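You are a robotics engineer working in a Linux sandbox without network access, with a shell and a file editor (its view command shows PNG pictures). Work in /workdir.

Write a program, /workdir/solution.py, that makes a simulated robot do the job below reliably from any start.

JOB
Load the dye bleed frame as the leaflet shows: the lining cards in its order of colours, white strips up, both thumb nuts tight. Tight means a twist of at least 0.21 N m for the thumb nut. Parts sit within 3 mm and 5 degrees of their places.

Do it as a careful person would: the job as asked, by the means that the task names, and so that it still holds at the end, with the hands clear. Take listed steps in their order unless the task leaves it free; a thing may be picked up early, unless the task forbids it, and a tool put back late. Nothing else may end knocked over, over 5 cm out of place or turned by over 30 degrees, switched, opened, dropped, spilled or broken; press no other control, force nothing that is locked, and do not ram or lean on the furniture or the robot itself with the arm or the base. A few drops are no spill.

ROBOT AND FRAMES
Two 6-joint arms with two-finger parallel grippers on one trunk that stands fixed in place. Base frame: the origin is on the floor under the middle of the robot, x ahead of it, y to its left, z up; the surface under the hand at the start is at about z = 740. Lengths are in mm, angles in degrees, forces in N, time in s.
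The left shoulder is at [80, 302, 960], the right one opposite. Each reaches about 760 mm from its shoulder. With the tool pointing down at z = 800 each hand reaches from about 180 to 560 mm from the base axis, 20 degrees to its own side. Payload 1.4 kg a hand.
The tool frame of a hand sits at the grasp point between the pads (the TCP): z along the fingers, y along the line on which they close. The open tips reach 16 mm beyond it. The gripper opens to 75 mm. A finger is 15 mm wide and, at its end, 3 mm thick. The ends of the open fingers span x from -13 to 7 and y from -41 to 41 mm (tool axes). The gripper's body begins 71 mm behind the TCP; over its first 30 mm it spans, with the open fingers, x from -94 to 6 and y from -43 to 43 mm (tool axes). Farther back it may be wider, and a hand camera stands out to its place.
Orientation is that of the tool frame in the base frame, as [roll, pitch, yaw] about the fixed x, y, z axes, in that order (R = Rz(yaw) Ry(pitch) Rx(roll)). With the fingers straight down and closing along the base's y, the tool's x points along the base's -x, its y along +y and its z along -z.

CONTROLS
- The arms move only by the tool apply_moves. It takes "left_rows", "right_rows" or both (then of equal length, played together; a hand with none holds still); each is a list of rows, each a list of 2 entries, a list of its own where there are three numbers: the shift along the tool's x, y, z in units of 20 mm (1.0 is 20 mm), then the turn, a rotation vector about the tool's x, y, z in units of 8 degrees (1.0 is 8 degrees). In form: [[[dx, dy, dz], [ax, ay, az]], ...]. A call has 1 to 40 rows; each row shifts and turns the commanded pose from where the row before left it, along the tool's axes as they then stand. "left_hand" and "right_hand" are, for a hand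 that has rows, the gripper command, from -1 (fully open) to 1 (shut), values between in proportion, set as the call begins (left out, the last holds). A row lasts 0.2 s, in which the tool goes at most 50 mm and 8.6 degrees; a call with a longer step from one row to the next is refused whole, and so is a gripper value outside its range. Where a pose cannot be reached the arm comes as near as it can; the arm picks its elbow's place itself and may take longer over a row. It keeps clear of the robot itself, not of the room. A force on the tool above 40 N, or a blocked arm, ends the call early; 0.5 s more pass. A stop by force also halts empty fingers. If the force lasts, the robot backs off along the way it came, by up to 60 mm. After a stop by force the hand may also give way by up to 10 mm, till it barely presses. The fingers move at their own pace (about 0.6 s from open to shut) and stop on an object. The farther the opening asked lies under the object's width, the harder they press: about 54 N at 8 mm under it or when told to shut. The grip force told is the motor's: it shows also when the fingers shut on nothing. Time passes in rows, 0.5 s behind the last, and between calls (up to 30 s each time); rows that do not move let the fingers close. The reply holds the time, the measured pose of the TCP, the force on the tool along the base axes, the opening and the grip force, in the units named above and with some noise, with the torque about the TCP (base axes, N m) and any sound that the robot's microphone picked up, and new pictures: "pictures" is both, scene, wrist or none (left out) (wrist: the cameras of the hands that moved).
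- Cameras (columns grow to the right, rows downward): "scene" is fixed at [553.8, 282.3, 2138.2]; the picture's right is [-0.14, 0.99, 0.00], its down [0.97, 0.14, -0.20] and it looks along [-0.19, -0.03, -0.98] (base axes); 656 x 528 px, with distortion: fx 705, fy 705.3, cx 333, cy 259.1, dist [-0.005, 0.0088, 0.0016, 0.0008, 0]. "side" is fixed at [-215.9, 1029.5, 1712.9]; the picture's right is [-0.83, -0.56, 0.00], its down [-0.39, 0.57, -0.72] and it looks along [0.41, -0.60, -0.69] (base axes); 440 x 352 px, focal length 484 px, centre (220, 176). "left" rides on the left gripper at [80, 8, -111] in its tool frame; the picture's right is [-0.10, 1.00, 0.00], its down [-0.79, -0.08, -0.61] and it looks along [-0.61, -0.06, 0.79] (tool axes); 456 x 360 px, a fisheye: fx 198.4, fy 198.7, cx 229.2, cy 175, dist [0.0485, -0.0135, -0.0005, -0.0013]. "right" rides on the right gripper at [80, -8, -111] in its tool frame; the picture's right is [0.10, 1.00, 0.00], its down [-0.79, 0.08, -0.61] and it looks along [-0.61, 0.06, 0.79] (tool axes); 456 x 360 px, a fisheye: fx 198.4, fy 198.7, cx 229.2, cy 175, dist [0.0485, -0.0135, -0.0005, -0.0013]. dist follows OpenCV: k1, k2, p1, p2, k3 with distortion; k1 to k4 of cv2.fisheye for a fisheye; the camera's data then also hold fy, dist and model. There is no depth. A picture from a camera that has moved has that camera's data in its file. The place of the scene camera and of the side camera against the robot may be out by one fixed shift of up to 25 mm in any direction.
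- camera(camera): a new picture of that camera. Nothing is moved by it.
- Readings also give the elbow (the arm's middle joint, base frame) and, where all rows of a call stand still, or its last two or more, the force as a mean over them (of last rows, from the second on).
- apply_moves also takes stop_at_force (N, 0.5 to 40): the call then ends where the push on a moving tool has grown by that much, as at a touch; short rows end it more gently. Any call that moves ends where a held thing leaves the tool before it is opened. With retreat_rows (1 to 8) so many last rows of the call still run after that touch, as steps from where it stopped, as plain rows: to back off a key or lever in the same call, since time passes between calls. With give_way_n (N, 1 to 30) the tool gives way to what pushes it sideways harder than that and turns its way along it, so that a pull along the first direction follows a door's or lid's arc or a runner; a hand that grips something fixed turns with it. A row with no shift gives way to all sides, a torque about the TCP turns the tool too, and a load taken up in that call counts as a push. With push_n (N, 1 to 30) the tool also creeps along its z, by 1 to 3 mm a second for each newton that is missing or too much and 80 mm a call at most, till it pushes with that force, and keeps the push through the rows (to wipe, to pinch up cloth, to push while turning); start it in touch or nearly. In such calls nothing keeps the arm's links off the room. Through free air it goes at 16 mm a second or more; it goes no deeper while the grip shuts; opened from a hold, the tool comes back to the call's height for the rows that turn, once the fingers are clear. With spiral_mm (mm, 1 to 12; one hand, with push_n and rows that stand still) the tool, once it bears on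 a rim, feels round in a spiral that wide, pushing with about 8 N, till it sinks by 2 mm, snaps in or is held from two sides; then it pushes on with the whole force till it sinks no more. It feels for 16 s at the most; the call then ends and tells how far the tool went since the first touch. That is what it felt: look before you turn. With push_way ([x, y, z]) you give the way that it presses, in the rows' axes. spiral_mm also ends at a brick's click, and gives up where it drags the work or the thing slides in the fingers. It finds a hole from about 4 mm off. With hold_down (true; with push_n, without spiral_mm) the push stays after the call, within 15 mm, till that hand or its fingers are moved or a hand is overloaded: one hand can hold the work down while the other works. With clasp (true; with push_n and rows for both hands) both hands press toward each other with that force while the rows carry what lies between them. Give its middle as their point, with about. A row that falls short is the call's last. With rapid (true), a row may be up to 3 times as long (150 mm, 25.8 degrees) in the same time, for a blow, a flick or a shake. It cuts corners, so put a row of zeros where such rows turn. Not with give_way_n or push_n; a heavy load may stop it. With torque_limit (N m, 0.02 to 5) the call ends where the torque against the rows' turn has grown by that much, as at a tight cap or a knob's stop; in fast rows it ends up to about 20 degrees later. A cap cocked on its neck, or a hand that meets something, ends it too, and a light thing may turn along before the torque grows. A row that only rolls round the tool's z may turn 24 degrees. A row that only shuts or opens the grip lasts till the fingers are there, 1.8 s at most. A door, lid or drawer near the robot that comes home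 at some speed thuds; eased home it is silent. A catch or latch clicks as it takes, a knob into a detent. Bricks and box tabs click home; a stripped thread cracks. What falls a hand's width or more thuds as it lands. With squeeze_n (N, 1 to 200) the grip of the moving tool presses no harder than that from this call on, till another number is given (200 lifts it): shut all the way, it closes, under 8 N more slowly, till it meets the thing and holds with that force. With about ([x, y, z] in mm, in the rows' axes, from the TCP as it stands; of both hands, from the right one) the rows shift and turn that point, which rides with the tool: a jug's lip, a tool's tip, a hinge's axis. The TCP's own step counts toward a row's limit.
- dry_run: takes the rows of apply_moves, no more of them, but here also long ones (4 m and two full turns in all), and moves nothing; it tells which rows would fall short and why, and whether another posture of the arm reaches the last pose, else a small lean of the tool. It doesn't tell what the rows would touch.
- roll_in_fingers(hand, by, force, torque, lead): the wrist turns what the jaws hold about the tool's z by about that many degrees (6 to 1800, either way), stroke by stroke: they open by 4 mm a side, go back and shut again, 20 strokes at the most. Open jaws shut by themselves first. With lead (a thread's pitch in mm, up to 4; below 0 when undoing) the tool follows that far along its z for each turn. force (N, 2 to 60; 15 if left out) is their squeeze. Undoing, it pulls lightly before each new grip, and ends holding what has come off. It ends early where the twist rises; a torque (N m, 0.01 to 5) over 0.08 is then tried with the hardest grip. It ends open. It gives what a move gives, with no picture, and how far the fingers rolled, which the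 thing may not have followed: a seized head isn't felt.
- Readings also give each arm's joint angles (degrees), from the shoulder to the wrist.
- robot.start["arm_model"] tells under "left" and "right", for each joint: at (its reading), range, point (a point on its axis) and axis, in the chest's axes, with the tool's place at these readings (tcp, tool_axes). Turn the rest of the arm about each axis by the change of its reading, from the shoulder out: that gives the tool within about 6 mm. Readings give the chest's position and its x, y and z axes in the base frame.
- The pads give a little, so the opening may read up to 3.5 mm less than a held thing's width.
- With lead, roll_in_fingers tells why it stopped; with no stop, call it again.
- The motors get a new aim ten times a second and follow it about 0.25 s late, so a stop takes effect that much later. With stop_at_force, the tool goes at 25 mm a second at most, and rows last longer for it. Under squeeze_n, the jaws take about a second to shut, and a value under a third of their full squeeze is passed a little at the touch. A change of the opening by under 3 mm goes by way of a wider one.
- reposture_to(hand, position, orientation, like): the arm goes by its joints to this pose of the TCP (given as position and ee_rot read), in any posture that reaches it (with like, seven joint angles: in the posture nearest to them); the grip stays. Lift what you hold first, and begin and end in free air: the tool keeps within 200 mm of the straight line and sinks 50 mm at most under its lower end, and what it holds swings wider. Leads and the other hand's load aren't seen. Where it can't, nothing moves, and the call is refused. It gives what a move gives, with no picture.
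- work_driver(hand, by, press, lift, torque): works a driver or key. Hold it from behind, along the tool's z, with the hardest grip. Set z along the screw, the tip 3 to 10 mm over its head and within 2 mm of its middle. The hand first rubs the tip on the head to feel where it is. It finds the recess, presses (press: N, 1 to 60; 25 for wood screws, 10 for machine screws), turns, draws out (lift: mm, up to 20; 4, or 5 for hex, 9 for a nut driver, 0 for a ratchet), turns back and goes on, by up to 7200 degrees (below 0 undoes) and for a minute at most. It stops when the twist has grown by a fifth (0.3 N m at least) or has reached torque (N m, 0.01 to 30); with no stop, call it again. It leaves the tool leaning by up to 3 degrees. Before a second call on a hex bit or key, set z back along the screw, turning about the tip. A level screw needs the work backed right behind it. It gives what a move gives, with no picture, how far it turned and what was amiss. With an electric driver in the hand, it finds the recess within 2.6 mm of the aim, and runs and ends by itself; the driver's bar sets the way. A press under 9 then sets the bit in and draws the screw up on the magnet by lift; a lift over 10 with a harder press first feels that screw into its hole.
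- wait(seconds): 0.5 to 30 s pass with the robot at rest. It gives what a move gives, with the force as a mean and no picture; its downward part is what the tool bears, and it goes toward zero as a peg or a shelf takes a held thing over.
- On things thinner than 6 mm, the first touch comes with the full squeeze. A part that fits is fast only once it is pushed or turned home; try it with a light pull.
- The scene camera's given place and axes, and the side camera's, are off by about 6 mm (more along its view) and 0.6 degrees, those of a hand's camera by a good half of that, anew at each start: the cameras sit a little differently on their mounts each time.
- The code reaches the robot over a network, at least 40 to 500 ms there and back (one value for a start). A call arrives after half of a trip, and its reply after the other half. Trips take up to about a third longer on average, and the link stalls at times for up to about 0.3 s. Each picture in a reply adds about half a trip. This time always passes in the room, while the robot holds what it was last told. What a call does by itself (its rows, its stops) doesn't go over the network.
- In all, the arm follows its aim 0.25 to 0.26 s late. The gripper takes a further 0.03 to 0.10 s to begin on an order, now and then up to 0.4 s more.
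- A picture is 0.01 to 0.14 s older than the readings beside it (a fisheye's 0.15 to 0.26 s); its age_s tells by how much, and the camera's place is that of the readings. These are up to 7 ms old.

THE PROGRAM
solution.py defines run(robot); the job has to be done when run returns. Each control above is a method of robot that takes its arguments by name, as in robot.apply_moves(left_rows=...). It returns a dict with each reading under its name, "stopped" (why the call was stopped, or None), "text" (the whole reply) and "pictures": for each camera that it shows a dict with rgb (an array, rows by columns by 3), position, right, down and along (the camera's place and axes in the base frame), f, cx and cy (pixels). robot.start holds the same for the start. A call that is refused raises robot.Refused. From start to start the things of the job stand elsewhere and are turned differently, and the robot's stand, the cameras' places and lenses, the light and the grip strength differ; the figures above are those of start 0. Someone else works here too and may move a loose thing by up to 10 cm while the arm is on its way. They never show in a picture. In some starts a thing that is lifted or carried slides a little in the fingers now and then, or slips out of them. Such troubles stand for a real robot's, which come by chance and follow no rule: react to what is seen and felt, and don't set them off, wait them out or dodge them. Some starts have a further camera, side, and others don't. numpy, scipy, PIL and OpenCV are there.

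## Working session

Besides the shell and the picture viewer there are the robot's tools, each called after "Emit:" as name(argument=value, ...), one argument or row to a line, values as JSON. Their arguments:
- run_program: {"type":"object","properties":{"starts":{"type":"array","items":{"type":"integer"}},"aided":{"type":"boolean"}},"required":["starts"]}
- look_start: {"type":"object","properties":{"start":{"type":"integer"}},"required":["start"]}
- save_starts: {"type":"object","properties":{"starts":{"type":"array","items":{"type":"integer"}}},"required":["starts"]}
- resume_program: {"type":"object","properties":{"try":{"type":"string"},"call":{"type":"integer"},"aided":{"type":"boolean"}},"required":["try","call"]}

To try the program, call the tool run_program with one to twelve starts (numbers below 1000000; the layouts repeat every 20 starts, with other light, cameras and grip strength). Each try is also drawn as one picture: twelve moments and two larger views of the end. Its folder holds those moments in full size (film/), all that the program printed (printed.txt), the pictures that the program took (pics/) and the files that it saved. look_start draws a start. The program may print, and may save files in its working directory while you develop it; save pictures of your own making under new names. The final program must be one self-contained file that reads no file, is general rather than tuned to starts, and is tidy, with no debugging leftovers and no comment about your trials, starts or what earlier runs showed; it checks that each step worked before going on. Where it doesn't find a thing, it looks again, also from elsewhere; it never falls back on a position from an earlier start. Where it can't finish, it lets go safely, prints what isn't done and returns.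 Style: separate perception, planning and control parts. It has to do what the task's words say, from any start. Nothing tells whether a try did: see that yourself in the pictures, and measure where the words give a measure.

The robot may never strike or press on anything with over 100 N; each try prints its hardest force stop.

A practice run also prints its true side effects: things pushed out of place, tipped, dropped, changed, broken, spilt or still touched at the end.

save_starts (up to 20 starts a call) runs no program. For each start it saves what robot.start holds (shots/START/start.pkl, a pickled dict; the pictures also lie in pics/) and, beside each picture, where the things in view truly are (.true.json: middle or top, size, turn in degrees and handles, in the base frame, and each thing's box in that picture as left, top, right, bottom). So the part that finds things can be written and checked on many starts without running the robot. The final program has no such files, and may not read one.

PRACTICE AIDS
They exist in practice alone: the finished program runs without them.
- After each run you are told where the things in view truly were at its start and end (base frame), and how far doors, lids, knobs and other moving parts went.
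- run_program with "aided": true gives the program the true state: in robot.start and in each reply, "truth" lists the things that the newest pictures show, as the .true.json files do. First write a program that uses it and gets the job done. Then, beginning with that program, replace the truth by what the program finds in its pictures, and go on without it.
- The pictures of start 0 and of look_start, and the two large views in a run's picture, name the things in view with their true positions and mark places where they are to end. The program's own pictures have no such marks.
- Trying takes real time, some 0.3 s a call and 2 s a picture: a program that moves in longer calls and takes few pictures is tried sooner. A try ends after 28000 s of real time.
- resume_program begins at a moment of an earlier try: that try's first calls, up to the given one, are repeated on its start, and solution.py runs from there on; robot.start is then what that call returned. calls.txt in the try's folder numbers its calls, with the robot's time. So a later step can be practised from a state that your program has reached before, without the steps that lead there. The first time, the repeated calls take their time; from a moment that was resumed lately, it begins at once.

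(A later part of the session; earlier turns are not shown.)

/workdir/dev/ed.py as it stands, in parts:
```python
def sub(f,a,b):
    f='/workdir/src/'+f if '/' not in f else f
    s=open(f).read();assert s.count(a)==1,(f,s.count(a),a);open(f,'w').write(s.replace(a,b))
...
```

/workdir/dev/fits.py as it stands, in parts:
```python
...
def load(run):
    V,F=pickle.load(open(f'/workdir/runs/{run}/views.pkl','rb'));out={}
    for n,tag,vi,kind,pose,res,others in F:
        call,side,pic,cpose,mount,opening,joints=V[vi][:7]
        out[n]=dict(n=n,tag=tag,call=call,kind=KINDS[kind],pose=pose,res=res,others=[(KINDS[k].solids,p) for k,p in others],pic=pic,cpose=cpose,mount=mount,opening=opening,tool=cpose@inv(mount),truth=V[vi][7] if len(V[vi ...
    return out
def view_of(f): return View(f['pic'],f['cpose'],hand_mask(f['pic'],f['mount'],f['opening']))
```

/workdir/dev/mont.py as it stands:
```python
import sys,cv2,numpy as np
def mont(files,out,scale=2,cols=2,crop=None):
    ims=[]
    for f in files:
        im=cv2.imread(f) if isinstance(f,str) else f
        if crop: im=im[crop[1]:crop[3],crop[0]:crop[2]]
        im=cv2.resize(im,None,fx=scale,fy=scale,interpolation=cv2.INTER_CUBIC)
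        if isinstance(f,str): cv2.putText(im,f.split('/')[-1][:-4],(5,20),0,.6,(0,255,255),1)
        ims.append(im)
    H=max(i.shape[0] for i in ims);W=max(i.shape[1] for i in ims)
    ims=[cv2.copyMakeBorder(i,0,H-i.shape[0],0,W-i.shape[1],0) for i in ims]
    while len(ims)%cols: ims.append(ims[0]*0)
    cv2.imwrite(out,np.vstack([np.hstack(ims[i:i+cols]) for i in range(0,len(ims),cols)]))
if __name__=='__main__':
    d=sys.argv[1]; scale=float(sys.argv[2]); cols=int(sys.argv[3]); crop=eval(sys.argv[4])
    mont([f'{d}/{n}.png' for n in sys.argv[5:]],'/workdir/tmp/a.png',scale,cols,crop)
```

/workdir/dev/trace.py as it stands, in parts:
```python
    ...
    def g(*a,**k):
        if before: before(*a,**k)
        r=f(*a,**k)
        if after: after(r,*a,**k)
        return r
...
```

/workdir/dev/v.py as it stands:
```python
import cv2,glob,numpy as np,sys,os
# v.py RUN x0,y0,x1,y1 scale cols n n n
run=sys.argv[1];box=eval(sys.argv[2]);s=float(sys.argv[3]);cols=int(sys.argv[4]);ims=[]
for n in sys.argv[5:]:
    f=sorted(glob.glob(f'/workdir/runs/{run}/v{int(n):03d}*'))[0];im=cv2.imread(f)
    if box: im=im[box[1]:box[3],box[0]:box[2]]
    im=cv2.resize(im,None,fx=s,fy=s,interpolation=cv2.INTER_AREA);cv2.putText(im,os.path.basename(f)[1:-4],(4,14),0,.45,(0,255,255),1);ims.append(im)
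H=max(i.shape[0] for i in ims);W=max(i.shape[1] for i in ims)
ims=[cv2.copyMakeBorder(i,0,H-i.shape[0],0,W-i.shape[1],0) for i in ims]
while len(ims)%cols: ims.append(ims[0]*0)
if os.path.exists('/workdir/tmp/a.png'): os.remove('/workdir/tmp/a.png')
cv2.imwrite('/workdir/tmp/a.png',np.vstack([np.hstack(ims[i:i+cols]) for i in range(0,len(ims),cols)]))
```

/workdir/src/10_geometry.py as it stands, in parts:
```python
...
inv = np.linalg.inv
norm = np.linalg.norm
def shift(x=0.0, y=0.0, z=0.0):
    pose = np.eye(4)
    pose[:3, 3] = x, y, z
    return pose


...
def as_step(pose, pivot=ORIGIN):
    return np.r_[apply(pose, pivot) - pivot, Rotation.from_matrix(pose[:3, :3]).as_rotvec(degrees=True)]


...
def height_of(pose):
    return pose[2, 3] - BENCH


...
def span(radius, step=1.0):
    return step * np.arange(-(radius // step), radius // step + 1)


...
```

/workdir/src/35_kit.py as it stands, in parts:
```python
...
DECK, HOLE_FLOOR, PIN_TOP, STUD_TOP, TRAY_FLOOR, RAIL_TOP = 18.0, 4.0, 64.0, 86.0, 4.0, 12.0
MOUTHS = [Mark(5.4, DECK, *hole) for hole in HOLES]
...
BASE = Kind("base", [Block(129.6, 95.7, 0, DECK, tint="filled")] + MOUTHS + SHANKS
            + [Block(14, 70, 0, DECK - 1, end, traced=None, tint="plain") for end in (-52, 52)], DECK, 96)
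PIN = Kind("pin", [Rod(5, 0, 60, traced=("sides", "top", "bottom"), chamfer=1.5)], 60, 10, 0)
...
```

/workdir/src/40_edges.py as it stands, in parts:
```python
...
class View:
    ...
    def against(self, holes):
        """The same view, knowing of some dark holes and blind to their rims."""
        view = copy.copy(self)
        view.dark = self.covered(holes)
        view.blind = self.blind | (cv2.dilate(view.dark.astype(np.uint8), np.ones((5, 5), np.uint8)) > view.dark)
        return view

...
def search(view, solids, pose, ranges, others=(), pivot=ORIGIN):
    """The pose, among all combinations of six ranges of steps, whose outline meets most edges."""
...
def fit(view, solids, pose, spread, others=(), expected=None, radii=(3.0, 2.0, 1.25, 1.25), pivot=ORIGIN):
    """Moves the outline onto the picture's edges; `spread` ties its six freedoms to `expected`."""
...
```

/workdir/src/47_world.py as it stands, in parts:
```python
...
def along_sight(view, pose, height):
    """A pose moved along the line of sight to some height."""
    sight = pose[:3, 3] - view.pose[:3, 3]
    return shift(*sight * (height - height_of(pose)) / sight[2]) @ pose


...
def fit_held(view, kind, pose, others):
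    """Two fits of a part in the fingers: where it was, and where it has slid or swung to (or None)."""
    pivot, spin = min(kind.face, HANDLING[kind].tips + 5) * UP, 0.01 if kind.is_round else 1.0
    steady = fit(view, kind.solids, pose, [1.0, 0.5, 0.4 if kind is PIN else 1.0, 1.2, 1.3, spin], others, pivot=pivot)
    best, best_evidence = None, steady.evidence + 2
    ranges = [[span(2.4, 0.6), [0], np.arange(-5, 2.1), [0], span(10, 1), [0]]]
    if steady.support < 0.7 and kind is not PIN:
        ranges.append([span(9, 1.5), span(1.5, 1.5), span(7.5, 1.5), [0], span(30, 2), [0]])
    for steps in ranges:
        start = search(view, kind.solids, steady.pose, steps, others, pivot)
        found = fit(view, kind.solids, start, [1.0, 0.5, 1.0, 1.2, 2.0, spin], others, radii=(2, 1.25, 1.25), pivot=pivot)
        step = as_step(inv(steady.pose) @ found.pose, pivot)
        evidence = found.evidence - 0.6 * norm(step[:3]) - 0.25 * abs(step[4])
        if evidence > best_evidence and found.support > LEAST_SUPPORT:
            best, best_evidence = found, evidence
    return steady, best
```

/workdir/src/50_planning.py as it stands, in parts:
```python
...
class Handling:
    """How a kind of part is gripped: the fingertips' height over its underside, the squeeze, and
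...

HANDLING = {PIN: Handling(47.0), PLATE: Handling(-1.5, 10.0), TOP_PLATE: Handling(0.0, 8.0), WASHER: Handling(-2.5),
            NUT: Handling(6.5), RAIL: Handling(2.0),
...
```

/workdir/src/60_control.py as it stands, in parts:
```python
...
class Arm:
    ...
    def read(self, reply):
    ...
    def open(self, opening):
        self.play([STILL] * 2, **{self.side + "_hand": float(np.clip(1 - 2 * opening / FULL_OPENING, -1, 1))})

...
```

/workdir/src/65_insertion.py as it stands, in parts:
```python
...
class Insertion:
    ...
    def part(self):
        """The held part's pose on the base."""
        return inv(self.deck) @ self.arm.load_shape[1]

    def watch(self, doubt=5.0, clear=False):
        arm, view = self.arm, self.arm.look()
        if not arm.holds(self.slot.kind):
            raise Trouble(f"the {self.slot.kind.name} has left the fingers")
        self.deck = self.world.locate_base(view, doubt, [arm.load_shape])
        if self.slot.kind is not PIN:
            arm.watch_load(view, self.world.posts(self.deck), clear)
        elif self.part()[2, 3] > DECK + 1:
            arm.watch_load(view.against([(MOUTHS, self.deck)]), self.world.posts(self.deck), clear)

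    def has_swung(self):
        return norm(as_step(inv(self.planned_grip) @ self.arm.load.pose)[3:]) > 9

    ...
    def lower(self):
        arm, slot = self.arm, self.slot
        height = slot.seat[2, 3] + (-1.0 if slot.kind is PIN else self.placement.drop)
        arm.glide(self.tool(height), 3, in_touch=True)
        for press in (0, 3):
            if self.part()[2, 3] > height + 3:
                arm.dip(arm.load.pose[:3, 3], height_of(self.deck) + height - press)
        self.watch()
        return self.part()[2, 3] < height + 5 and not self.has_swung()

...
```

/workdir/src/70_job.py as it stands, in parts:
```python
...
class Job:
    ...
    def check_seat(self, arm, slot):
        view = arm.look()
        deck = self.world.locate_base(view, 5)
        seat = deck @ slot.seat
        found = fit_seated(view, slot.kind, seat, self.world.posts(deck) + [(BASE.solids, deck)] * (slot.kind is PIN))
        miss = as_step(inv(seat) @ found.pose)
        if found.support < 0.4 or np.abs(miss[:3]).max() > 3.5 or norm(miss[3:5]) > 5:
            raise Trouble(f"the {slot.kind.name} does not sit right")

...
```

View /workdir/tmp/a.png

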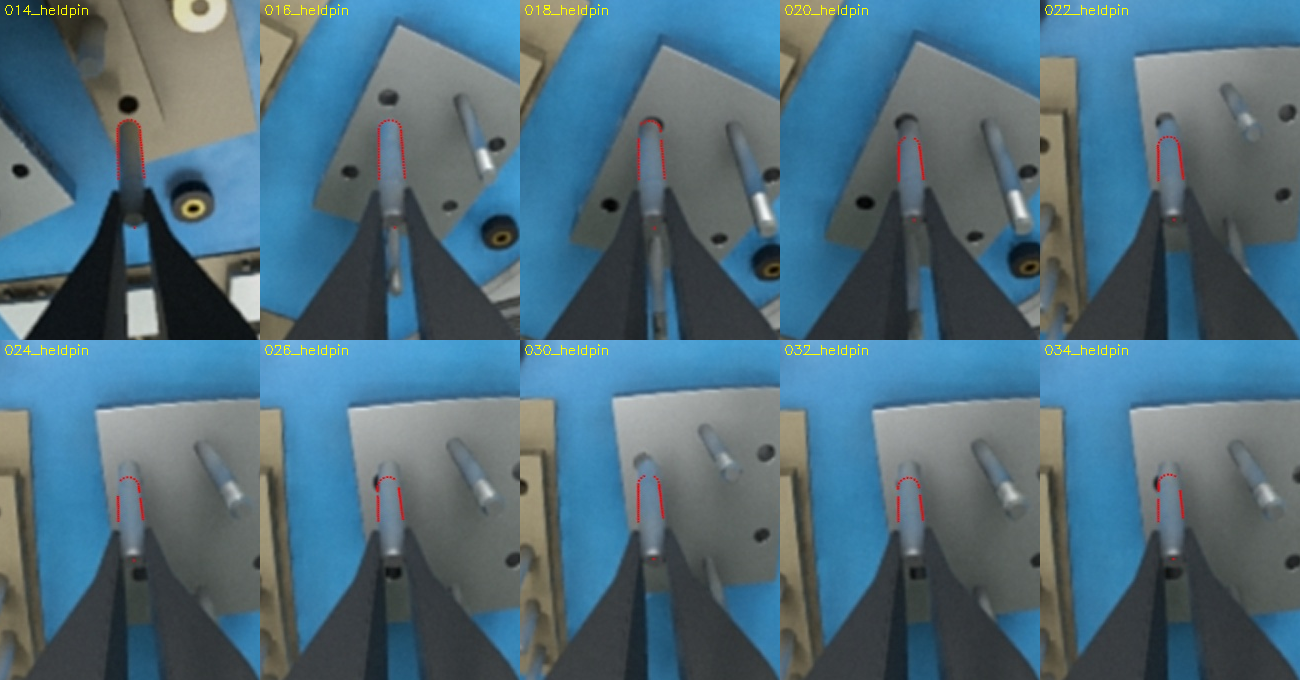

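```bash
cd /workdir && for s in 0 10 11; do echo "--- $s"; grep -B3 -A3 "SLID" runs/019_start$s/out.txt | grep "SLID\|held\| at " | cut -c1-130; done; python3 dev/v.py 019_start10 300,300,1100,900 0.8 2 1 360
```

```text
--- 0
  99.9 #37     held pin [-0.09  1.    0.    1.05 -0.01 -0.  ] sup 0.89 ev 18 z 37.6 v014
 107.0 #39     SLID from sup 0.84 ev 14
 107.0 #39     held pin [-2.22  0.47 -5.04  0.21 -1.   -0.  ] sup 0.98 ev 23 z 43.5 v016
 107.0 #39       at [ 3.4 -0.1 45. ] T-est [ 0.3  1.3 -4. ] tilt 1/1
--- 10
 702.4 #403     SLID from sup 0.60 ev 22
 702.4 #403     held yellow card [ 2.52 -0.26  1.01  0.65 -0.32 -0.2 ] sup 0.84 ev 44 z 35.9 v202
 707.3 #405     held yellow card [-0.26  0.15  0.15 -0.1  -0.12  0.  ] sup 0.80 ev 47 z 105.2 v204
 816.5 #477     SLID from sup 0.89 ev 35
 816.5 #477     held plate [-4.01 -0.1   0.48  0.17 -2.66  0.29] sup 0.92 ev 43 z 47.7 v243
 816.5 #477       at [ 2.8  0.1 47.5] T-est [-2.3 -0.8  0.5] tilt 0/2 dyaw -0.3
 816.5 #477   let go at [   3.1     0.07   47.74   -4.32   -0.14 -179.68] [ 0.1 -0.9  0.6]
--- 11
 564.5 #303     held plate [-0.08  0.07  0.03  0.02  0.04  0.17] sup 0.82 ev 32 z 86.9 v158
 564.5 #303       at [-0.  -1.1 87.8] T-est [1.7 0.  0.2] tilt 1/1 dyaw 0.6
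 569.2 #306     SLID from sup 0.70 ev 24
 569.2 #306     held plate [-1.13  0.15  0.26 -0.3  -0.63  0.25] sup 0.73 ev 27 z 77.6 v160
 569.2 #306       at [ 0.5  0.3 79. ] T-est [ 0.8  0.  -0. ] tilt 0/1 dyaw -0.3
 909.7 #513     SLID from sup 0.82 ev 27
 909.7 #513     held plate [-1.4   0.59 -1.5  -0.15 -3.29 -0.26] sup 0.86 ev 32 z 44.0 v274
 909.7 #513       at [ 0.3 -0.2 44.9] T-est [0.9 0.5 2.1] tilt 0/3 dyaw 0.1
 909.7 #513   let go at [  0.59  -0.2   43.97   5.77  -0.11 179.81] [0.3 0.7 1.3]
```

View /workdir/tmp/a.png

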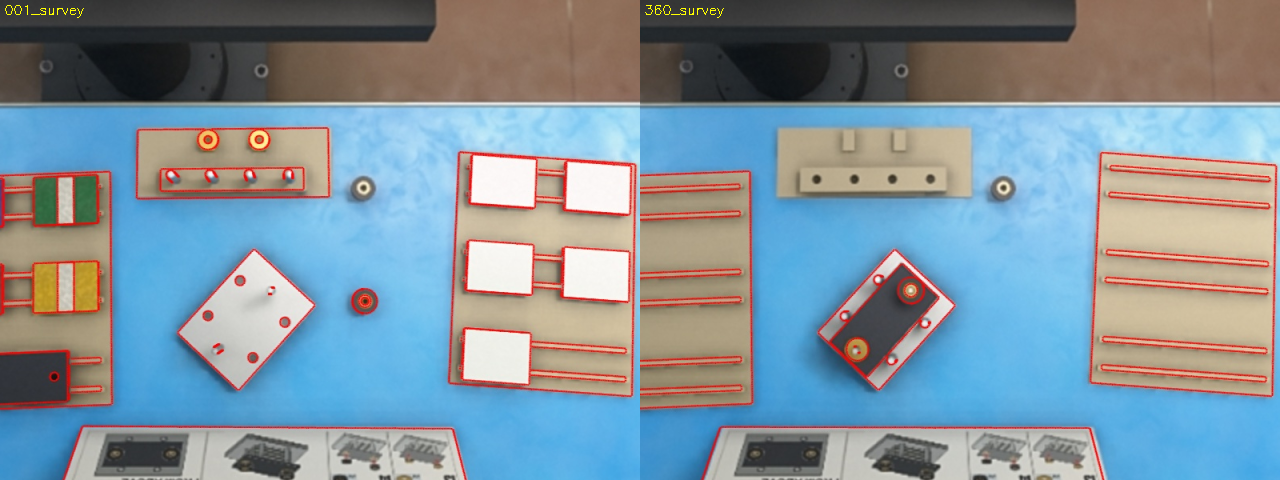

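```bash
cd /workdir && sed -n '84,88p' runs/019_start0/calls.txt | cut -c1-220; sed -n '94,98p;353,357p' runs/019_start2/calls.txt | cut -c1-220; grep -l "left the tool" runs/*/out.txt runs/*/printed.txt 2>/dev/null; for r in runs/018* runs/017*; do echo $r; grep -A2 "SLID" $r/out.txt | grep "held\| at" | cut -c1-120 | head -8; done; sed -n '/#39 /,/#73 /p' runs/019_start0/out.txt | grep "held\| at\|let go" | cut -c1-130
```

```text
84 164.1 s apply_moves
85 164.9 s apply_moves
86 168.6 s apply_moves
87 169.5 s apply_moves
88 170.7 s apply_moves
94 208.4 s apply_moves
95 209.4 s apply_moves
96 212.0 s apply_moves
97 213.0 s apply_moves
98 214.6 s apply_moves
353 578.3 s apply_moves
354 579.9 s apply_moves
355 585.8 s apply_moves
356 586.8 s apply_moves
357 588.3 s apply_moves
runs/013_start20/out.txt
runs/019_start0/out.txt
runs/019_start2/out.txt
runs/019_start0/printed.txt
runs/019_start2/printed.txt
runs/018_start0
 193.8 #108     held pin [ 11.37  -1.76   2.92  -1.43 -10.12  -0.05] sup 0.73 ev 3 z 6.1 v054
 193.8 #108       at [-11.3   4.6   6.6] T-est [ 7.9 -3.2 -2.1] tilt 1/10
 210.1 #121     held pin [-11.27   0.4   -1.95  -0.13  11.35  -0.1 ] sup 0.89 ev 8 z 15.8 v062
 210.1 #121       at [ 9.2 -6.2 17. ] T-est [ 2.7 -1.7  1.6] tilt 10/12
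runs/018_start10
runs/018_start15
 554.7 #368     held plate [-5.02  0.03  8.66 -0.   -0.03 -1.25] sup 0.88 ev 36 z 32.4 v205
runs/018_start2
runs/017_start0
runs/017_start10
 107.0 #39     held pin [-2.22  0.47 -5.04  0.21 -1.   -0.  ] sup 0.98 ev 23 z 43.5 v016
 107.0 #39       at [ 3.4 -0.1 45. ] T-est [ 0.3  1.3 -4. ] tilt 1/1
 109.7 #41     held pin [ 0.09 -0.28  0.01 -0.36 -0.03 -0.  ] sup 0.91 ev 9 z 19.0 v018
 109.7 #41       at [ 1.2 -0.7 20.3] T-est [-0.5  1.8 -3.3] tilt 2/0
 120.7 #52     held pin [ 0.41 -0.26 -0.03 -0.09 -0.34  0.  ] sup 0.91 ev 10 z 18.8 v020
 120.7 #52       at [-0.  -0.7 20. ] T-est [-0.3  1.5 -4. ] tilt 2/0
 131.7 #63     held pin [ 0.41 -0.33 -0.01 -0.28 -0.3  -0.  ] sup 0.91 ev 10 z 19.1 v022
 131.7 #63       at [-0.2 -0.6 20.1] T-est [-0.1  1.5 -4.1] tilt 2/0
 135.6 #66       at [ 0.4 -1.2  9.6] T-est [ 0.5  1.2 -3.6] tilt 2/0
 140.6 #70       at [ 0.3 -1.3  7.6] T-est [-0.4  1.1 -3.6] tilt 2/0
 140.6 #70   let go at [ 27.3   33.72   5.83  -0.08   0.11 119.68] [-2.1  1.   4.7]
```

```bash
cd /workdir && cat src/42_spotting.py src/30_solids.py
```

```text
# ======================================================================================
# Perception: spotting things by their colours, in a picture redrawn as seen from above.
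# ======================================================================================

# Each tint as log(red / green), log(blue / green) and log(brightness / the bench's).
PALETTE = [("bench", -0.75, 0.28, 0.0), ("bench", -0.42, 0.20, 0.2), ("bench", -0.85, 0.30, -0.4),
           ("tan", 0.02, -0.16, 0.25), ("tan", 0.04, -0.20, -0.1), ("tan", 0.05, -0.22, -0.4), ("tan", 0.28, -0.17, -0.4),
           ("pale", -0.03, -0.03, 0.45), ("pale", -0.06, 0.01, 0.0),
           ("dark", -0.05, 0.03, -0.8), ("dark", -0.45, 0.22, -0.8),
           ("yellow", 0.15, -0.58, 0.0), ("yellow", 0.12, -0.45, -0.5), ("yellow", 0.02, -0.33, 0.5),
           ("red", 0.62, 0.02, -0.55), ("green", -0.52, -0.36, -0.55), ("purple", 0.24, 0.48, -0.75)]
TINTS = sorted({entry[0] for entry in PALETTE})
SHADING = {"pale": 0.6, "dark": -0.6}


def tint_shares(view):
    """For each tint, a one in the pixels whose colour is nearest to it. "filled" marks all that
    is not bare bench, "plain" what is pale or tan; "shade" is the logarithm of the brightness."""
    red, green, blue = np.moveaxis(cv2.GaussianBlur(view.rgb.astype(np.float32), (0, 0), 0.6) + 4, -1, 0)
    colour = np.log(np.dstack([red / green, blue / green, 0.3 * red + 0.59 * green + 0.11 * blue]))
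    bench = colour[(blue > 1.5 * red) & (green > 1.2 * red) & (blue > 70)]
    _, cast, brightness = np.median(bench, axis=0) - PALETTE[0][1:] if len(bench) > 500 else (0, 0, np.log(140))
    colour -= np.float32([0, np.clip(cast, -0.06, 0.06), brightness])
    nearest = np.argmin([norm((colour - entry[1:]) * [1, 1, 0.4], axis=2) for entry in PALETTE], axis=0)
    labels = np.array([TINTS.index(entry[0]) for entry in PALETTE])[nearest]
    shares = {tint: (labels == index).astype(np.float32) for index, tint in enumerate(TINTS)}
    return dict(shares, filled=1 - shares["bench"], plain=shares["pale"] + shares["tan"], shade=colour[..., 2])


class Chart:
    """A view's tints on a square grid that lies in the x-y plane of a pose."""

    def __init__(self, view, pose, half_size, cell):
        self.view, self.cell = view, cell
        self.points = apply(pose, grid(*half_size, cell))
        self.pixels = view.project(self.points)
        self.seen = view.shows(self.pixels)

    def share(self, tint):
        return sample(self.view.tints[tint], self.pixels, cv2.INTER_LINEAR) * self.seen

    def bench_outline(self):
        """The corners of the convex hull of what shows of the bench."""
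        bare = cv2.morphologyEx((self.share("bench") > 0.5).astype(np.uint8), cv2.MORPH_OPEN, np.ones((7, 7)))
        return cv2.convexHull(self.points[bare > 0, :2].astype(np.float32))[:, 0]


def grid(half_x, half_y, cell):
    x, y = span(half_x, cell), span(half_y, cell)
    return np.dstack(np.meshgrid(x, y, indexing="ij") + (np.zeros((len(x), len(y))),))


def depth_within(corners, points):
    """How far points lie inside a convex outline."""
    along = unit(np.roll(corners, -1, axis=0) - corners)
    inward = np.c_[-along[:, 1], along[:, 0]]
    return (points[..., :2] @ inward.T - (corners * inward).sum(axis=1)).min(axis=-1)


def stencils(solids, yaw, cell):
    """Weights for the mean over each tint of a thing, and for the mean over a band around it."""
    radius = max(solid.reach for solid in solids) + 5 * cell + 4
    points = apply(turn(z=-yaw), grid(radius, radius, cell))
    painted = np.full(points.shape[:2], "", object)
    for solid in solids:
        if solid.tint:
            painted[solid.covers(points)] = solid.tint
    distance = cv2.distanceTransform((painted == "").astype(np.uint8), cv2.DIST_L2, 3) * cell
    areas = {tint: painted == tint for tint in set(painted.ravel()) - {""}}
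    areas["around"] = (distance > 1.5 * cell) & (distance < 3 * cell + 4)
    return {name: (area / area.sum()).astype(np.float32) for name, area in areas.items()}


def spot(view, kind, centre, half_size, cell, count=1, allowed=None):
    """The best matches of a kind of thing that lies at the height of `centre`: (score, pose)."""
    chart, body = Chart(view, shift(*centre[:2], centre[2] + kind.face), half_size, cell), kind.solids[0]
    shares = {solid.tint: chart.share(solid.tint) for solid in kind.solids if solid.tint}
    shade = chart.share("shade").clip(-1.0, 0.6)
    best, best_yaw = np.zeros(shade.shape), np.zeros(shade.shape)
    for yaw in [0.0] if kind.is_round else np.arange(0.0, kind.period, 4.0):
        weights = stencils(kind.solids, yaw, cell)
        around = weights.pop("around")
        score = mean_by(shares[body.tint] + SHADING.get(body.tint, 0.0) * shade, weights.pop(body.tint) - around)
        for tint, inside in weights.items():
            score *= 0.3 + 0.7 * np.sqrt(mean_by(shares[tint], inside).clip(0))
        best_yaw[score > best] = yaw
        best = np.maximum(best, score)
    if allowed is not None:
        best *= allowed(chart.points)
    found = []
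    for _ in range(count):
        at = np.unravel_index(best.argmax(), best.shape)
        found.append((best[at], lying(*chart.points[at][:2], best_yaw[at], centre[2] - BENCH)))
        best[norm(chart.points - chart.points[at], axis=2) < 0.9 * kind.width] = 0
    return found


def mean_by(image, weights):
    return cv2.filter2D(image, -1, weights, borderType=cv2.BORDER_CONSTANT)


# ======================================================================================
# Solids, of which the things of the kit are modelled. An outline is a list of rows
# (point, direction, tone); seen from the eye, the solid lies to the left of the direction,
# and the tone tells whether it is lighter (1) or darker (-1) than what is beside it.
# ======================================================================================

EDGE_SPACING = 2.0


def line(start, end, tone, trim=1.5):
    length = norm(end - start)
    along = np.linspace(trim, length - trim, max(2, int(length / EDGE_SPACING)))[:, None]
    direction = (end - start) / length
    return np.hstack([start + along * direction, np.tile(np.r_[direction, tone], (len(along), 1))])


def circle(x, y, z, radius, tone):
    angle = np.linspace(0, 2 * np.pi, max(18, int(2 * np.pi * radius / EDGE_SPACING)), endpoint=False)
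    cos, sin, one = np.cos(angle), np.sin(angle), np.ones_like(angle)
    return np.column_stack([x + radius * cos, y + radius * sin, z * one, -sin, cos, 0 * one, tone * one])


def reversed_outline(outline):
    return outline * [1, 1, 1, -1, -1, -1, 1]


NO_OUTLINE = np.zeros((0, 7))


class Block:
    """A box. Of its edges, "top" traces the upper rim, "all" also the silhouette below it."""

    def __init__(self, length, width, bottom, top, x=0.0, y=0.0, traced="top", tone=0, tint=None):
        self.low = np.array([x - length / 2, y - width / 2, bottom])
        self.high = np.array([x + length / 2, y + width / 2, top])
        self.top, self.traced, self.tone, self.tint = top, traced, tone, tint
        self.reach = np.hypot(abs(x) + length / 2, abs(y) + width / 2)
        self.planes = np.vstack([np.c_[np.eye(3), self.high], np.c_[-np.eye(3), -self.low]])

    def covers(self, points):
        return np.all((points[..., :2] >= self.low[:2]) & (points[..., :2] <= self.high[:2]), axis=-1)

    def corners(self):
        return np.array(list(itertools.product(*zip(self.low, self.high))))

    def outline(self, eye):
        if not self.traced:
            return NO_OUTLINE
        (x0, y0, z0), (x1, y1, z1) = self.low, self.high
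        rim = np.array([[x1, y0, z1], [x1, y1, z1], [x0, y1, z1], [x0, y0, z1]])
        facing = [eye[0] > x1, eye[1] > y1, eye[0] < x0, eye[1] < y0]
        drop = (z1 - z0) * UP
        edges = []
        for start, end, side_shows in zip(rim, np.roll(rim, -1, axis=0), facing):
            edges.append(line(start, end, 0 if side_shows else self.tone))
            if side_shows and self.traced == "all":
                edges.append(line(start - drop, end - drop, self.tone))
        return np.vstack(edges)


class Mark:
    """A circle on a face: the mouth of a hole or the rim of a bush."""

    planes = None

    def __init__(self, radius, top, x=0.0, y=0.0, tone=-1, tint=None):
        self.radius, self.top, self.centre = radius, top, np.array([x, y])
        self.tone, self.tint, self.reach = tone, tint, np.hypot(x, y) + radius

    def covers(self, points):
        return norm(points[..., :2] - self.centre, axis=-1) <= self.radius

    def corners(self):
        return circle(*self.centre, self.top, self.radius, 0)[:, :3]

    def outline(self, eye):
        return circle(*self.centre, self.top, self.radius, self.tone)


class Rod(Mark):
    """An upright cylinder. Its "sides" and its rims at "top" and "bottom" can be traced."""

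    def __init__(self, radius, bottom, top, x=0.0, y=0.0, traced=("sides",), tone=0, tint=None, chamfer=0.0):
        super().__init__(radius, top, x, y, tone, tint)
        self.bottom, self.traced, self.chamfer = bottom, traced, chamfer
        angle = np.radians(np.arange(0, 360, 30))
        normals = np.c_[np.cos(angle), np.sin(angle)]
        self.planes = np.vstack([np.c_[normals, 0 * angle, normals @ self.centre + radius * np.cos(np.pi / 12)],
                                 [0, 0, 1, top - chamfer], [0, 0, -1, -bottom - chamfer]])

    def corners(self):
        rim = super().corners()
        return np.vstack([rim, rim - (self.top - self.bottom) * UP])

    def outline(self, eye):
        edges = [NO_OUTLINE]
        to_eye = eye[:2] - self.centre
        distance = max(norm(to_eye), self.radius + 1e-3)
        low, high = self.bottom + self.chamfer, self.top - self.chamfer
        if "sides" in self.traced:
            inward = self.radius / distance
            across = np.array([-to_eye[1], to_eye[0]]) * np.sqrt(1 - inward ** 2)
            for sign, start, end in ((1, low, high), (-1, high, low)):
                foot = self.centre + (to_eye * inward + sign * across) * inward
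                edges.append(line(np.r_[foot, start], np.r_[foot, end], self.tone))
        for name, z in (("top", high), ("bottom", low)):
            if name in self.traced:
                rim = circle(*self.centre, z, self.radius, self.tone)
                near = (rim[:, :2] - self.centre) @ to_eye > self.radius ** 2
                if name == "top":
                    rim[near, 6] = 0
                    edges.append(rim[~near] if self.chamfer else rim)
                else:
                    edges.append(rim[near])
        return np.vstack(edges)


def hides(solid, eye, points, margin):
    """Which points the solid, grown by the margin, hides from the eye (all in its frame)."""
    if solid.planes is None:
        return np.zeros(len(points), bool)
    normals, limits = solid.planes[:, :3], solid.planes[:, 3] + margin
    rate = (points - eye) @ normals.T
    crossing = (limits - normals @ eye) / np.where(np.abs(rate) < 1e-9, 1e-9, rate)
    enter = np.where(rate <= -1e-9, crossing, 0.0).max(axis=1)
    leave = np.where(rate > -1e-9, crossing, 1.0).min(axis=1)
    return enter < np.minimum(leave, 1.0)
```

```bash
cd /workdir && python3 - <<'E'
import cv2,glob,numpy as np,json
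ims=[]
for s,p in ((0,(542,467)),(14,(390,425)),(18,(386,-444))):
    f=sorted(glob.glob(f'runs/019_start{s}/pics/*scene.png'))[-1]
    j=json.load(open(f[:-4]+'.json'))
    im=cv2.imread(f);d=np.array([*p,745])-j['position'];u=j['cx']+j['f']*(d@j['right'])/(d@j['along']);v=j['cy']+j['f']*(d@j['down'])/(d@j['along'])
    u,v=int(u),int(v);c=im[max(0,v-75):v+60,max(0,u-80):u+60]
    ims.append(cv2.resize(c,(420,405),interpolation=cv2.INTER_CUBIC))
cv2.imwrite('tmp/b.png',np.hstack(ims))
E
```

```text
(no output)
```

View /workdir/tmp/b.png

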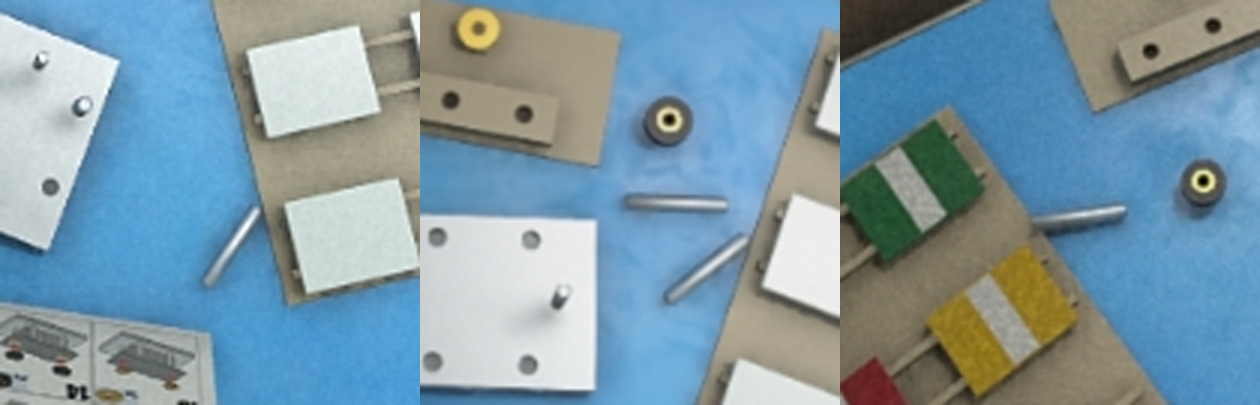

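```bash
cd /workdir && cat dev/ed.py && python3 - <<'E'
exec(open('dev/ed.py').read())
sub('src/47_world.py','''    ranges = [[span(2.4, 0.6), [0], np.arange(-5, 2.1), [0], span(10, 1), [0]]]
    if steady.support < 0.7 and kind is not PIN:
        ranges.append([span(9, 1.5), span(1.5, 1.5), span(7.5, 1.5), [0], span(30, 2), [0]])
    for steps in ranges:
        start = search(view, kind.solids, steady.pose, steps, others, pivot)
        found = fit(view, kind.solids, start, [1.0, 0.5, 1.0, 1.2, 2.0, spin], others, radii=(2, 1.25, 1.25), pivot=pivot)
        step = as_step(inv(steady.pose) @ found.pose, pivot)
        evidence = found.evidence - 0.6 * norm(step[:3]) - 0.25 * abs(step[4])
''','''    if kind is PIN:
        starts, spread, penalty = [pose @ shift(z=z) for z in np.arange(-16, 6, 1.5)], [0.3, 0.5, 1, 1.2, 0.3, spin], 0.25
    else:
        ranges = [[span(2.4, 0.6), [0], np.arange(-7, 2.1), [0], span(10, 1), [0]]]
        ranges += [[span(9, 1.5), span(1.5, 1.5), span(7.5, 1.5), [0], span(30, 2), [0]]] * int(steady.support < 0.7)
        starts = [search(view, kind.solids, steady.pose, steps, others, pivot) for steps in ranges]
        spread, penalty = [1.0, 0.5, 1.0, 1.2, 2.0, spin], 0.6
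    for start in starts:
        found = fit(view, kind.solids, start, spread, others, radii=(2, 1.25, 1.25), pivot=pivot)
        step = as_step(inv(steady.pose) @ found.pose, pivot)
        evidence = found.evidence - penalty * norm(step[:3]) - 0.25 * abs(step[4])
''')
sub('src/65_insertion.py','''        elif self.part()[2, 3] > DECK + 1:
''','''        elif clear:
''')
sub('src/65_insertion.py','''        return self.part()[2, 3] < height + 5 and not self.has_swung()''','''        return self.part()[2, 3] < height + (9 if slot.kind is PIN else 5) and not self.has_swung()''')
sub('src/50_planning.py','PIN: Handling(47.0)','PIN: Handling(39.0)')
sub('src/70_job.py','''        miss = as_step(inv(seat) @ found.pose)
''','''        miss = as_step(inv(seat) @ along_sight(view, found.pose, max(height_of(seat), height_of(found.pose))))
''')
E
cat dev/fits.py; cat dev/q8.py; cat src/10_geometry.py | sed -n '10,90p'
```

```text
def sub(f,a,b):
    f='/workdir/src/'+f if '/' not in f else f
    s=open(f).read();assert s.count(a)==1,(f,s.count(a),a);open(f,'w').write(s.replace(a,b))
def between(f,a,b,new):
    f='/workdir/src/'+f if '/' not in f else f
    s=open(f).read();assert s.count(a)==1,(f,s.count(a),a);i=s.index(a);j=s.index(b,i+len(a)) if b else len(s);open(f,'w').write(s[:i]+new+s[j:])
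exec(open('/workdir/dev/lib.py').read())
KINDS={k.name:k for k in [BASE,PIN,PLATE,TOP_PLATE,WASHER,NUT,TRAY,PIN_TRAY,LEAFLET,RAIL]+list(CARDS.values())}
KINDS['shanks']=Kind('shanks',SHANKS,0,0)
def load(run):
    V,F=pickle.load(open(f'/workdir/runs/{run}/views.pkl','rb'));out={}
    for n,tag,vi,kind,pose,res,others in F:
        call,side,pic,cpose,mount,opening,joints=V[vi][:7]
        out[n]=dict(n=n,tag=tag,call=call,kind=KINDS[kind],pose=pose,res=res,others=[(KINDS[k].solids,p) for k,p in others],pic=pic,cpose=cpose,mount=mount,opening=opening,tool=cpose@inv(mount),truth=V[vi][7] if len(V[vi])>7 else None)
    return out
def view_of(f): return View(f['pic'],f['cpose'],hand_mask(f['pic'],f['mount'],f['opening']))
exec(open('/workdir/dev/lib.py').read())
SC=[]
def wspot(self, view, kind, count, cell, height=0.0):
        matches = []
        for score, pose in spot(view, kind, BENCH_MIDDLE + height * UP, BENCH_EXTENT, cell, count and count + 3,
                                self.on_bench(kind)):
            found = fit_level(view, kind, pose, 4, [], 0.1)
            matches.append((score * (0.2 + found.support), levelled(found.pose, height)))
        matches.sort(key=lambda match: -match[0]);SC.append(kind.name[:3]+' '+'/'.join('%.0f'%(100*f[0]) for f in matches[max(0,count-2):count+1]))
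        return [Thing(kind, pose) for score, pose in matches[:count] if score > LEAST_MATCH]
World.spot=wspot
ims=[];Ws={}
for i in map(int,sys.argv[1:]):
    s=start(i);p=s['pictures']['scene'];v=View(p,campose(p));t0=time.time();W=World();SC.clear()
    try: W.survey(v)
    except Trouble as e: print(i,e);continue
    print(i,'%.0fs'%(time.time()-t0),' '.join(SC),''.join(c[0] for c in read_leaflet(v,W.leaflet.pose) or '-'));Ws[i]=[(t.kind.name,t.pose) for t in [W.leaflet,W.base]+W.trays+W.loose],W.outline
    im=draw(v,W.shapes(),2);c=(v.project(W.base.pose[:3,3]+[-80,-60,0])*2);ims.append(cv2.getRectSubPix(im,(1000,600),tuple(map(float,c))))
mont(ims[:4],'tmp/a.png',.8,2);pickle.dump(Ws,open('tmp/worlds.pkl','wb'))
# ======================================================================================
# Geometry. A pose is a 4 x 4 matrix; lengths are in mm and angles in degrees.
# ======================================================================================

BENCH = 740.0
ORIGIN, UP = np.zeros(3), np.array([0.0, 0.0, 1.0])
inv = np.linalg.inv
norm = np.linalg.norm


def shift(x=0.0, y=0.0, z=0.0):
    pose = np.eye(4)
    pose[:3, 3] = x, y, z
    return pose


def turn(x=0.0, y=0.0, z=0.0):
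    """The turn by a rotation vector."""
    pose = np.eye(4)
    pose[:3, :3] = cv2.Rodrigues(np.radians([x, y, z]))[0]
    return pose


def motion(step, pivot=ORIGIN):
    """The pose for six numbers: the shift of the pivot and a rotation vector."""
    return shift(*(pivot + step[:3])) @ turn(*step[3:]) @ shift(*-pivot)


def as_step(pose, pivot=ORIGIN):
    return np.r_[apply(pose, pivot) - pivot, Rotation.from_matrix(pose[:3, :3]).as_rotvec(degrees=True)]


def lying(x, y, yaw=0.0, height=0.0):
    """The pose of a level thing at some height over the bench."""
    return shift(x, y, BENCH + height) @ turn(z=yaw)


def apply(pose, points):
    return np.asarray(points, float) @ pose[:3, :3].T + pose[:3, 3]


def yaw_of(pose):
    return np.degrees(np.arctan2(pose[1, 0], pose[0, 0]))


def tilt_of(pose):
    return np.degrees(np.arccos(np.clip(pose[2, 2], -1, 1)))


def height_of(pose):
    return pose[2, 3] - BENCH


def levelled(pose, height=None):
    return lying(pose[0, 3], pose[1, 3], yaw_of(pose), height_of(pose) if height is None else height)


def wrap(angle, period=360.0):
    return (angle + period / 2) % period - period / 2


def span(radius, step=1.0):
    return step * np.arange(-(radius // step), radius // step + 1)


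def unit(vector):
    return vector / (norm(vector, axis=-1, keepdims=True) + 1e-12)


def pointing(yaw=0.0, lean=0.0, side=0.0):
    """Fingers down, leant about their closing line away from the hand's camera, and tilted sideways."""
    return turn(z=yaw) @ turn(x=side) @ turn(y=-lean) @ np.diag([-1.0, 1.0, -1.0, 1.0])
```

```bash
cd /workdir && cat src/20_arm_model.py | sed -n '1,80p'; cat dev/lib.py
```

```text
# ======================================================================================
# The robot's build. The right arm is the mirror image of the left one.
# ======================================================================================

MIRROR = np.diag([1.0, -1.0, 1.0, 1.0])
JOINT_LOW = np.array([-148.0, -88.0, 2.0, -88.0, 2.0, -118.0])
JOINT_HIGH = np.array([173.0, 118.0, 175.0, 88.0, 178.0, 118.0])
SHOULDER = np.array([60.0, 300.0, 960.0])
SHOULDER_OFFSET, UPPER_ARM, FOREARM, FOREARM_BEND, WRIST_LINK = 20.0, 264.0, 252.24, 13.76, 74.0
WRIST_IN_TOOL = np.array([-44.0, 0.0, -166.3])
HAND_AXES = turn(y=90)
FULL_OPENING = 75.0

# A finger's outline as its camera sees it: x, distance outside the pad, z (tool axes).
FINGER_OUTLINE = np.array([[8.86, 19.85, -49.0], [8.49, 6.32, -15.58], [7.48, 2.15, 12.81],
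                           [6.67, -0.46, 12.98], [-4.8, -0.39, 13.37], [-21.52, -0.28, -7.0],
                           [-42.71, 1.36, -30.0]])
FINGER_ROOT = np.array([[-70.0, 2.0, -50.0], [-40.0, 0.0, -75.0], [9.0, 25.0, -75.0]])


def mirrored(side, pose):
    return pose if side == "left" else MIRROR @ pose @ MIRROR


def camera_mount(side):
    """The hand camera's nominal pose in the tool frame."""
    mount = shift(80.5, 7.9, -111.5) @ turn(-28.44, -31.39, 91.77)
    return mount if side == "left" else MIRROR @ mount @ np.diag([-1.0, 1.0, 1.0, 1.0])


def forward(side, joints):
    """The tool's pose for six joint angles."""
    pan, lift, elbow, pitch, swing, roll = joints
    pose = (shift(*SHOULDER) @ turn(z=-pan) @ shift(x=SHOULDER_OFFSET) @ turn(y=lift)
            @ shift(z=UPPER_ARM) @ turn(y=elbow - FOREARM_BEND) @ shift(z=FOREARM)
            @ turn(y=pitch + FOREARM_BEND - 90) @ shift(x=WRIST_LINK) @ turn(z=swing - 90)
            @ turn(x=-roll) @ HAND_AXES @ shift(*-WRIST_IN_TOOL))
    return mirrored(side, pose)


def inverse(side, pose):
    """The joint angles for a tool pose; beyond reach, those of the stretched arm."""
    pose = mirrored(side, pose)
    wrist = apply(pose, WRIST_IN_TOOL) - SHOULDER
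    azimuth = np.degrees(np.arctan2(wrist[1], wrist[0]))
    in_plane = turn(z=-azimuth) @ pose
    along = in_plane[:3, 2]
    swing = np.degrees(np.arcsin(np.clip(along[1], -1, 1)))
    dip = np.arctan2(-along[2], along[0])
    rest = turn(z=-swing) @ turn(y=-np.degrees(dip)) @ in_plane @ HAND_AXES.T
    roll = -np.degrees(np.arctan2(rest[2, 1], rest[1, 1]))
    out = np.hypot(wrist[0], wrist[1]) - SHOULDER_OFFSET - WRIST_LINK * np.cos(dip)
    up = wrist[2] + WRIST_LINK * np.sin(dip)
    bend = np.arccos(np.clip((out ** 2 + up ** 2 - UPPER_ARM ** 2 - FOREARM ** 2)
                             / (2 * UPPER_ARM * FOREARM), -1, 1))
    lift = np.degrees(np.arctan2(out, up)
                      - np.arctan2(FOREARM * np.sin(bend), UPPER_ARM + FOREARM * np.cos(bend)))
    elbow = np.degrees(bend) + FOREARM_BEND
    return np.array([-azimuth, lift, elbow, np.degrees(dip) - lift - elbow + 90, swing + 90, roll])


def joint_margin(joints):
    """How far the arm is from its joints' stops and from being stretched out (degrees)."""
    stretch = (joints[2] - FOREARM_BEND - 14.0) / 2
    return min(stretch, np.min(joints - JOINT_LOW), np.min(JOINT_HIGH - joints))


def joint_effects(side, joints, point):
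    """Shift of a point that rides with the tool, and the tool's turn, per degree of each joint."""
    pose = forward(side, joints)
    columns = []
    for step in 0.01 * np.eye(6):
        change = forward(side, joints + step) @ inv(pose)
        columns.append(np.r_[apply(change, point) - point, as_step(change)[3:]] / 0.01)
    return np.array(columns).T


import pickle,time,glob,json,sys
for f in sorted(glob.glob('/workdir/src/[1-7]*.py')): exec(compile(open(f).read(),f,'exec'))
np.set_printoptions(precision=2,suppress=True,linewidth=200)
sys.path.insert(0,'/workdir/dev')
from mont import mont
def rpose(s,h):
    P=shift(*s[h+'_position']);P[:3,:3]=Rotation.from_euler('xyz',s[h+'_ee_rot'],degrees=True).as_matrix();return P
def start(i): return pickle.load(open(f'/workdir/shots/{i}/start.pkl','rb'))
def draw(view,items,s=3,others=(),im=None,box=None):
    if im is None: im=cv2.resize(view.rgb[:,:,::-1],None,fx=s,fy=s,interpolation=cv2.INTER_CUBIC)
    allp=[]
    for solids,pose in items:
        o=visible_outline(view,solids,pose,[x for x in list(items)+list(others) if x[1] is not pose])
        for (u,v),t in zip(view.project(apply(pose,o[:,:3])),o[:,6]):
            allp.append((u,v));cv2.circle(im,(int(round(((u+.5)*s-.5)*4)),int(round(((v+.5)*s-.5)*4))),3,{0:(0,0,255),1:(255,0,255),-1:(0,255,0)}[int(t)],-1,cv2.LINE_AA,2)
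    if box is not None and allp:
        c=((np.min(allp,0)+np.max(allp,0))/2*s).astype(int);im=cv2.getRectSubPix(im,(box[0],box[1]),(float(c[0]),float(c[1])))
    return im
def campose(p):
    P=np.eye(4);P[:3,:]=np.c_[p['right'],p['down'],p['along'],p['position']];return P
def true_things(i):
    T={}
    for f in glob.glob(f'/workdir/shots/{i}/pics/*.true.json'):
        for t in json.load(open(f))['things']: T[(t['name'],)+tuple(np.round(t['centre']))]=t
    return list(T.values())
```

```bash
cd /workdir && cat > dev/t1.py <<'E'
exec(open('/workdir/dev/fits.py').read())
for s in (0,10,2,15,11,17,18,14):
    F=load(f'019_start{s}');out=[]
    for n,f in F.items():
        if f['tag']=='held' and f['kind'] is PIN and height_of(f['pose'])>33:
            v=view_of(f);base=[g for m,g in F.items() if m==n-1 and g['kind'] is BASE]
            if base: v=v.against([(MOUTHS,base[0]['res'])])
            st,sl=fit_held(v,PIN,f['pose'],f['others'])
            st2,sl2=fit_held(v,PIN,f['pose']@shift(z=8),f['others'])
            out.append('%d:%s|%s'%(n,'%.0f'%as_step(inv(f['pose'])@sl.pose)[2] if sl else '.', '%.0f'%as_step(inv(f['pose'])@sl2.pose)[2] if sl2 else 'MISS'))
    print(s,' '.join(out[:16]))
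E
python3 dev/t1.py
```

```text
0 14:-10|-8 16:-8|-8 29:.|2 33:.|1 35:.|-0 46:.|2 48:.|MISS
10 14:.|-0 16:.|-0 33:.|-0 35:.|MISS 48:.|1 50:.|MISS 63:.|2 65:.|0 74:.|2
2 14:.|2 16:.|-0 27:.|3 29:.|0 40:.|MISS 42:.|-0 46:.|MISS 48:.|MISS 50:.|MISS 52:.|1 57:.|0 66:.|0 75:.|0 84:.|-0 93:.|-0 102:.|0
15 14:.|-1 16:.|-0 29:.|2 31:.|-0 44:.|1 46:.|0 59:.|1 61:.|-1
11 14:.|MISS 16:.|0 29:.|1 31:.|MISS 42:.|0 44:.|0 57:.|2 59:.|0
17 14:.|-0 16:.|-0 27:.|-0 29:.|MISS 40:.|3 42:.|MISS 53:.|MISS 55:.|0
18 14:.|MISS 16:.|MISS 26:.|MISS 34:.|MISS 44:.|1 52:.|-4 62:.|-4 70:.|MISS 79:.|-4 89:.|0 91:.|MISS 106:.|2 108:.|MISS 115:.|MISS 126:.|2 128:.|1
14 14:.|0 16:.|MISS 22:.|MISS 30:.|MISS 42:.|MISS 50:.|MISS 58:.|MISS 68:.|-3 76:.|-3 87:.|MISS 89:.|MISS 95:.|-4 105:.|-5 115:-5|-5 123:.|-4 133:.|MISS
```

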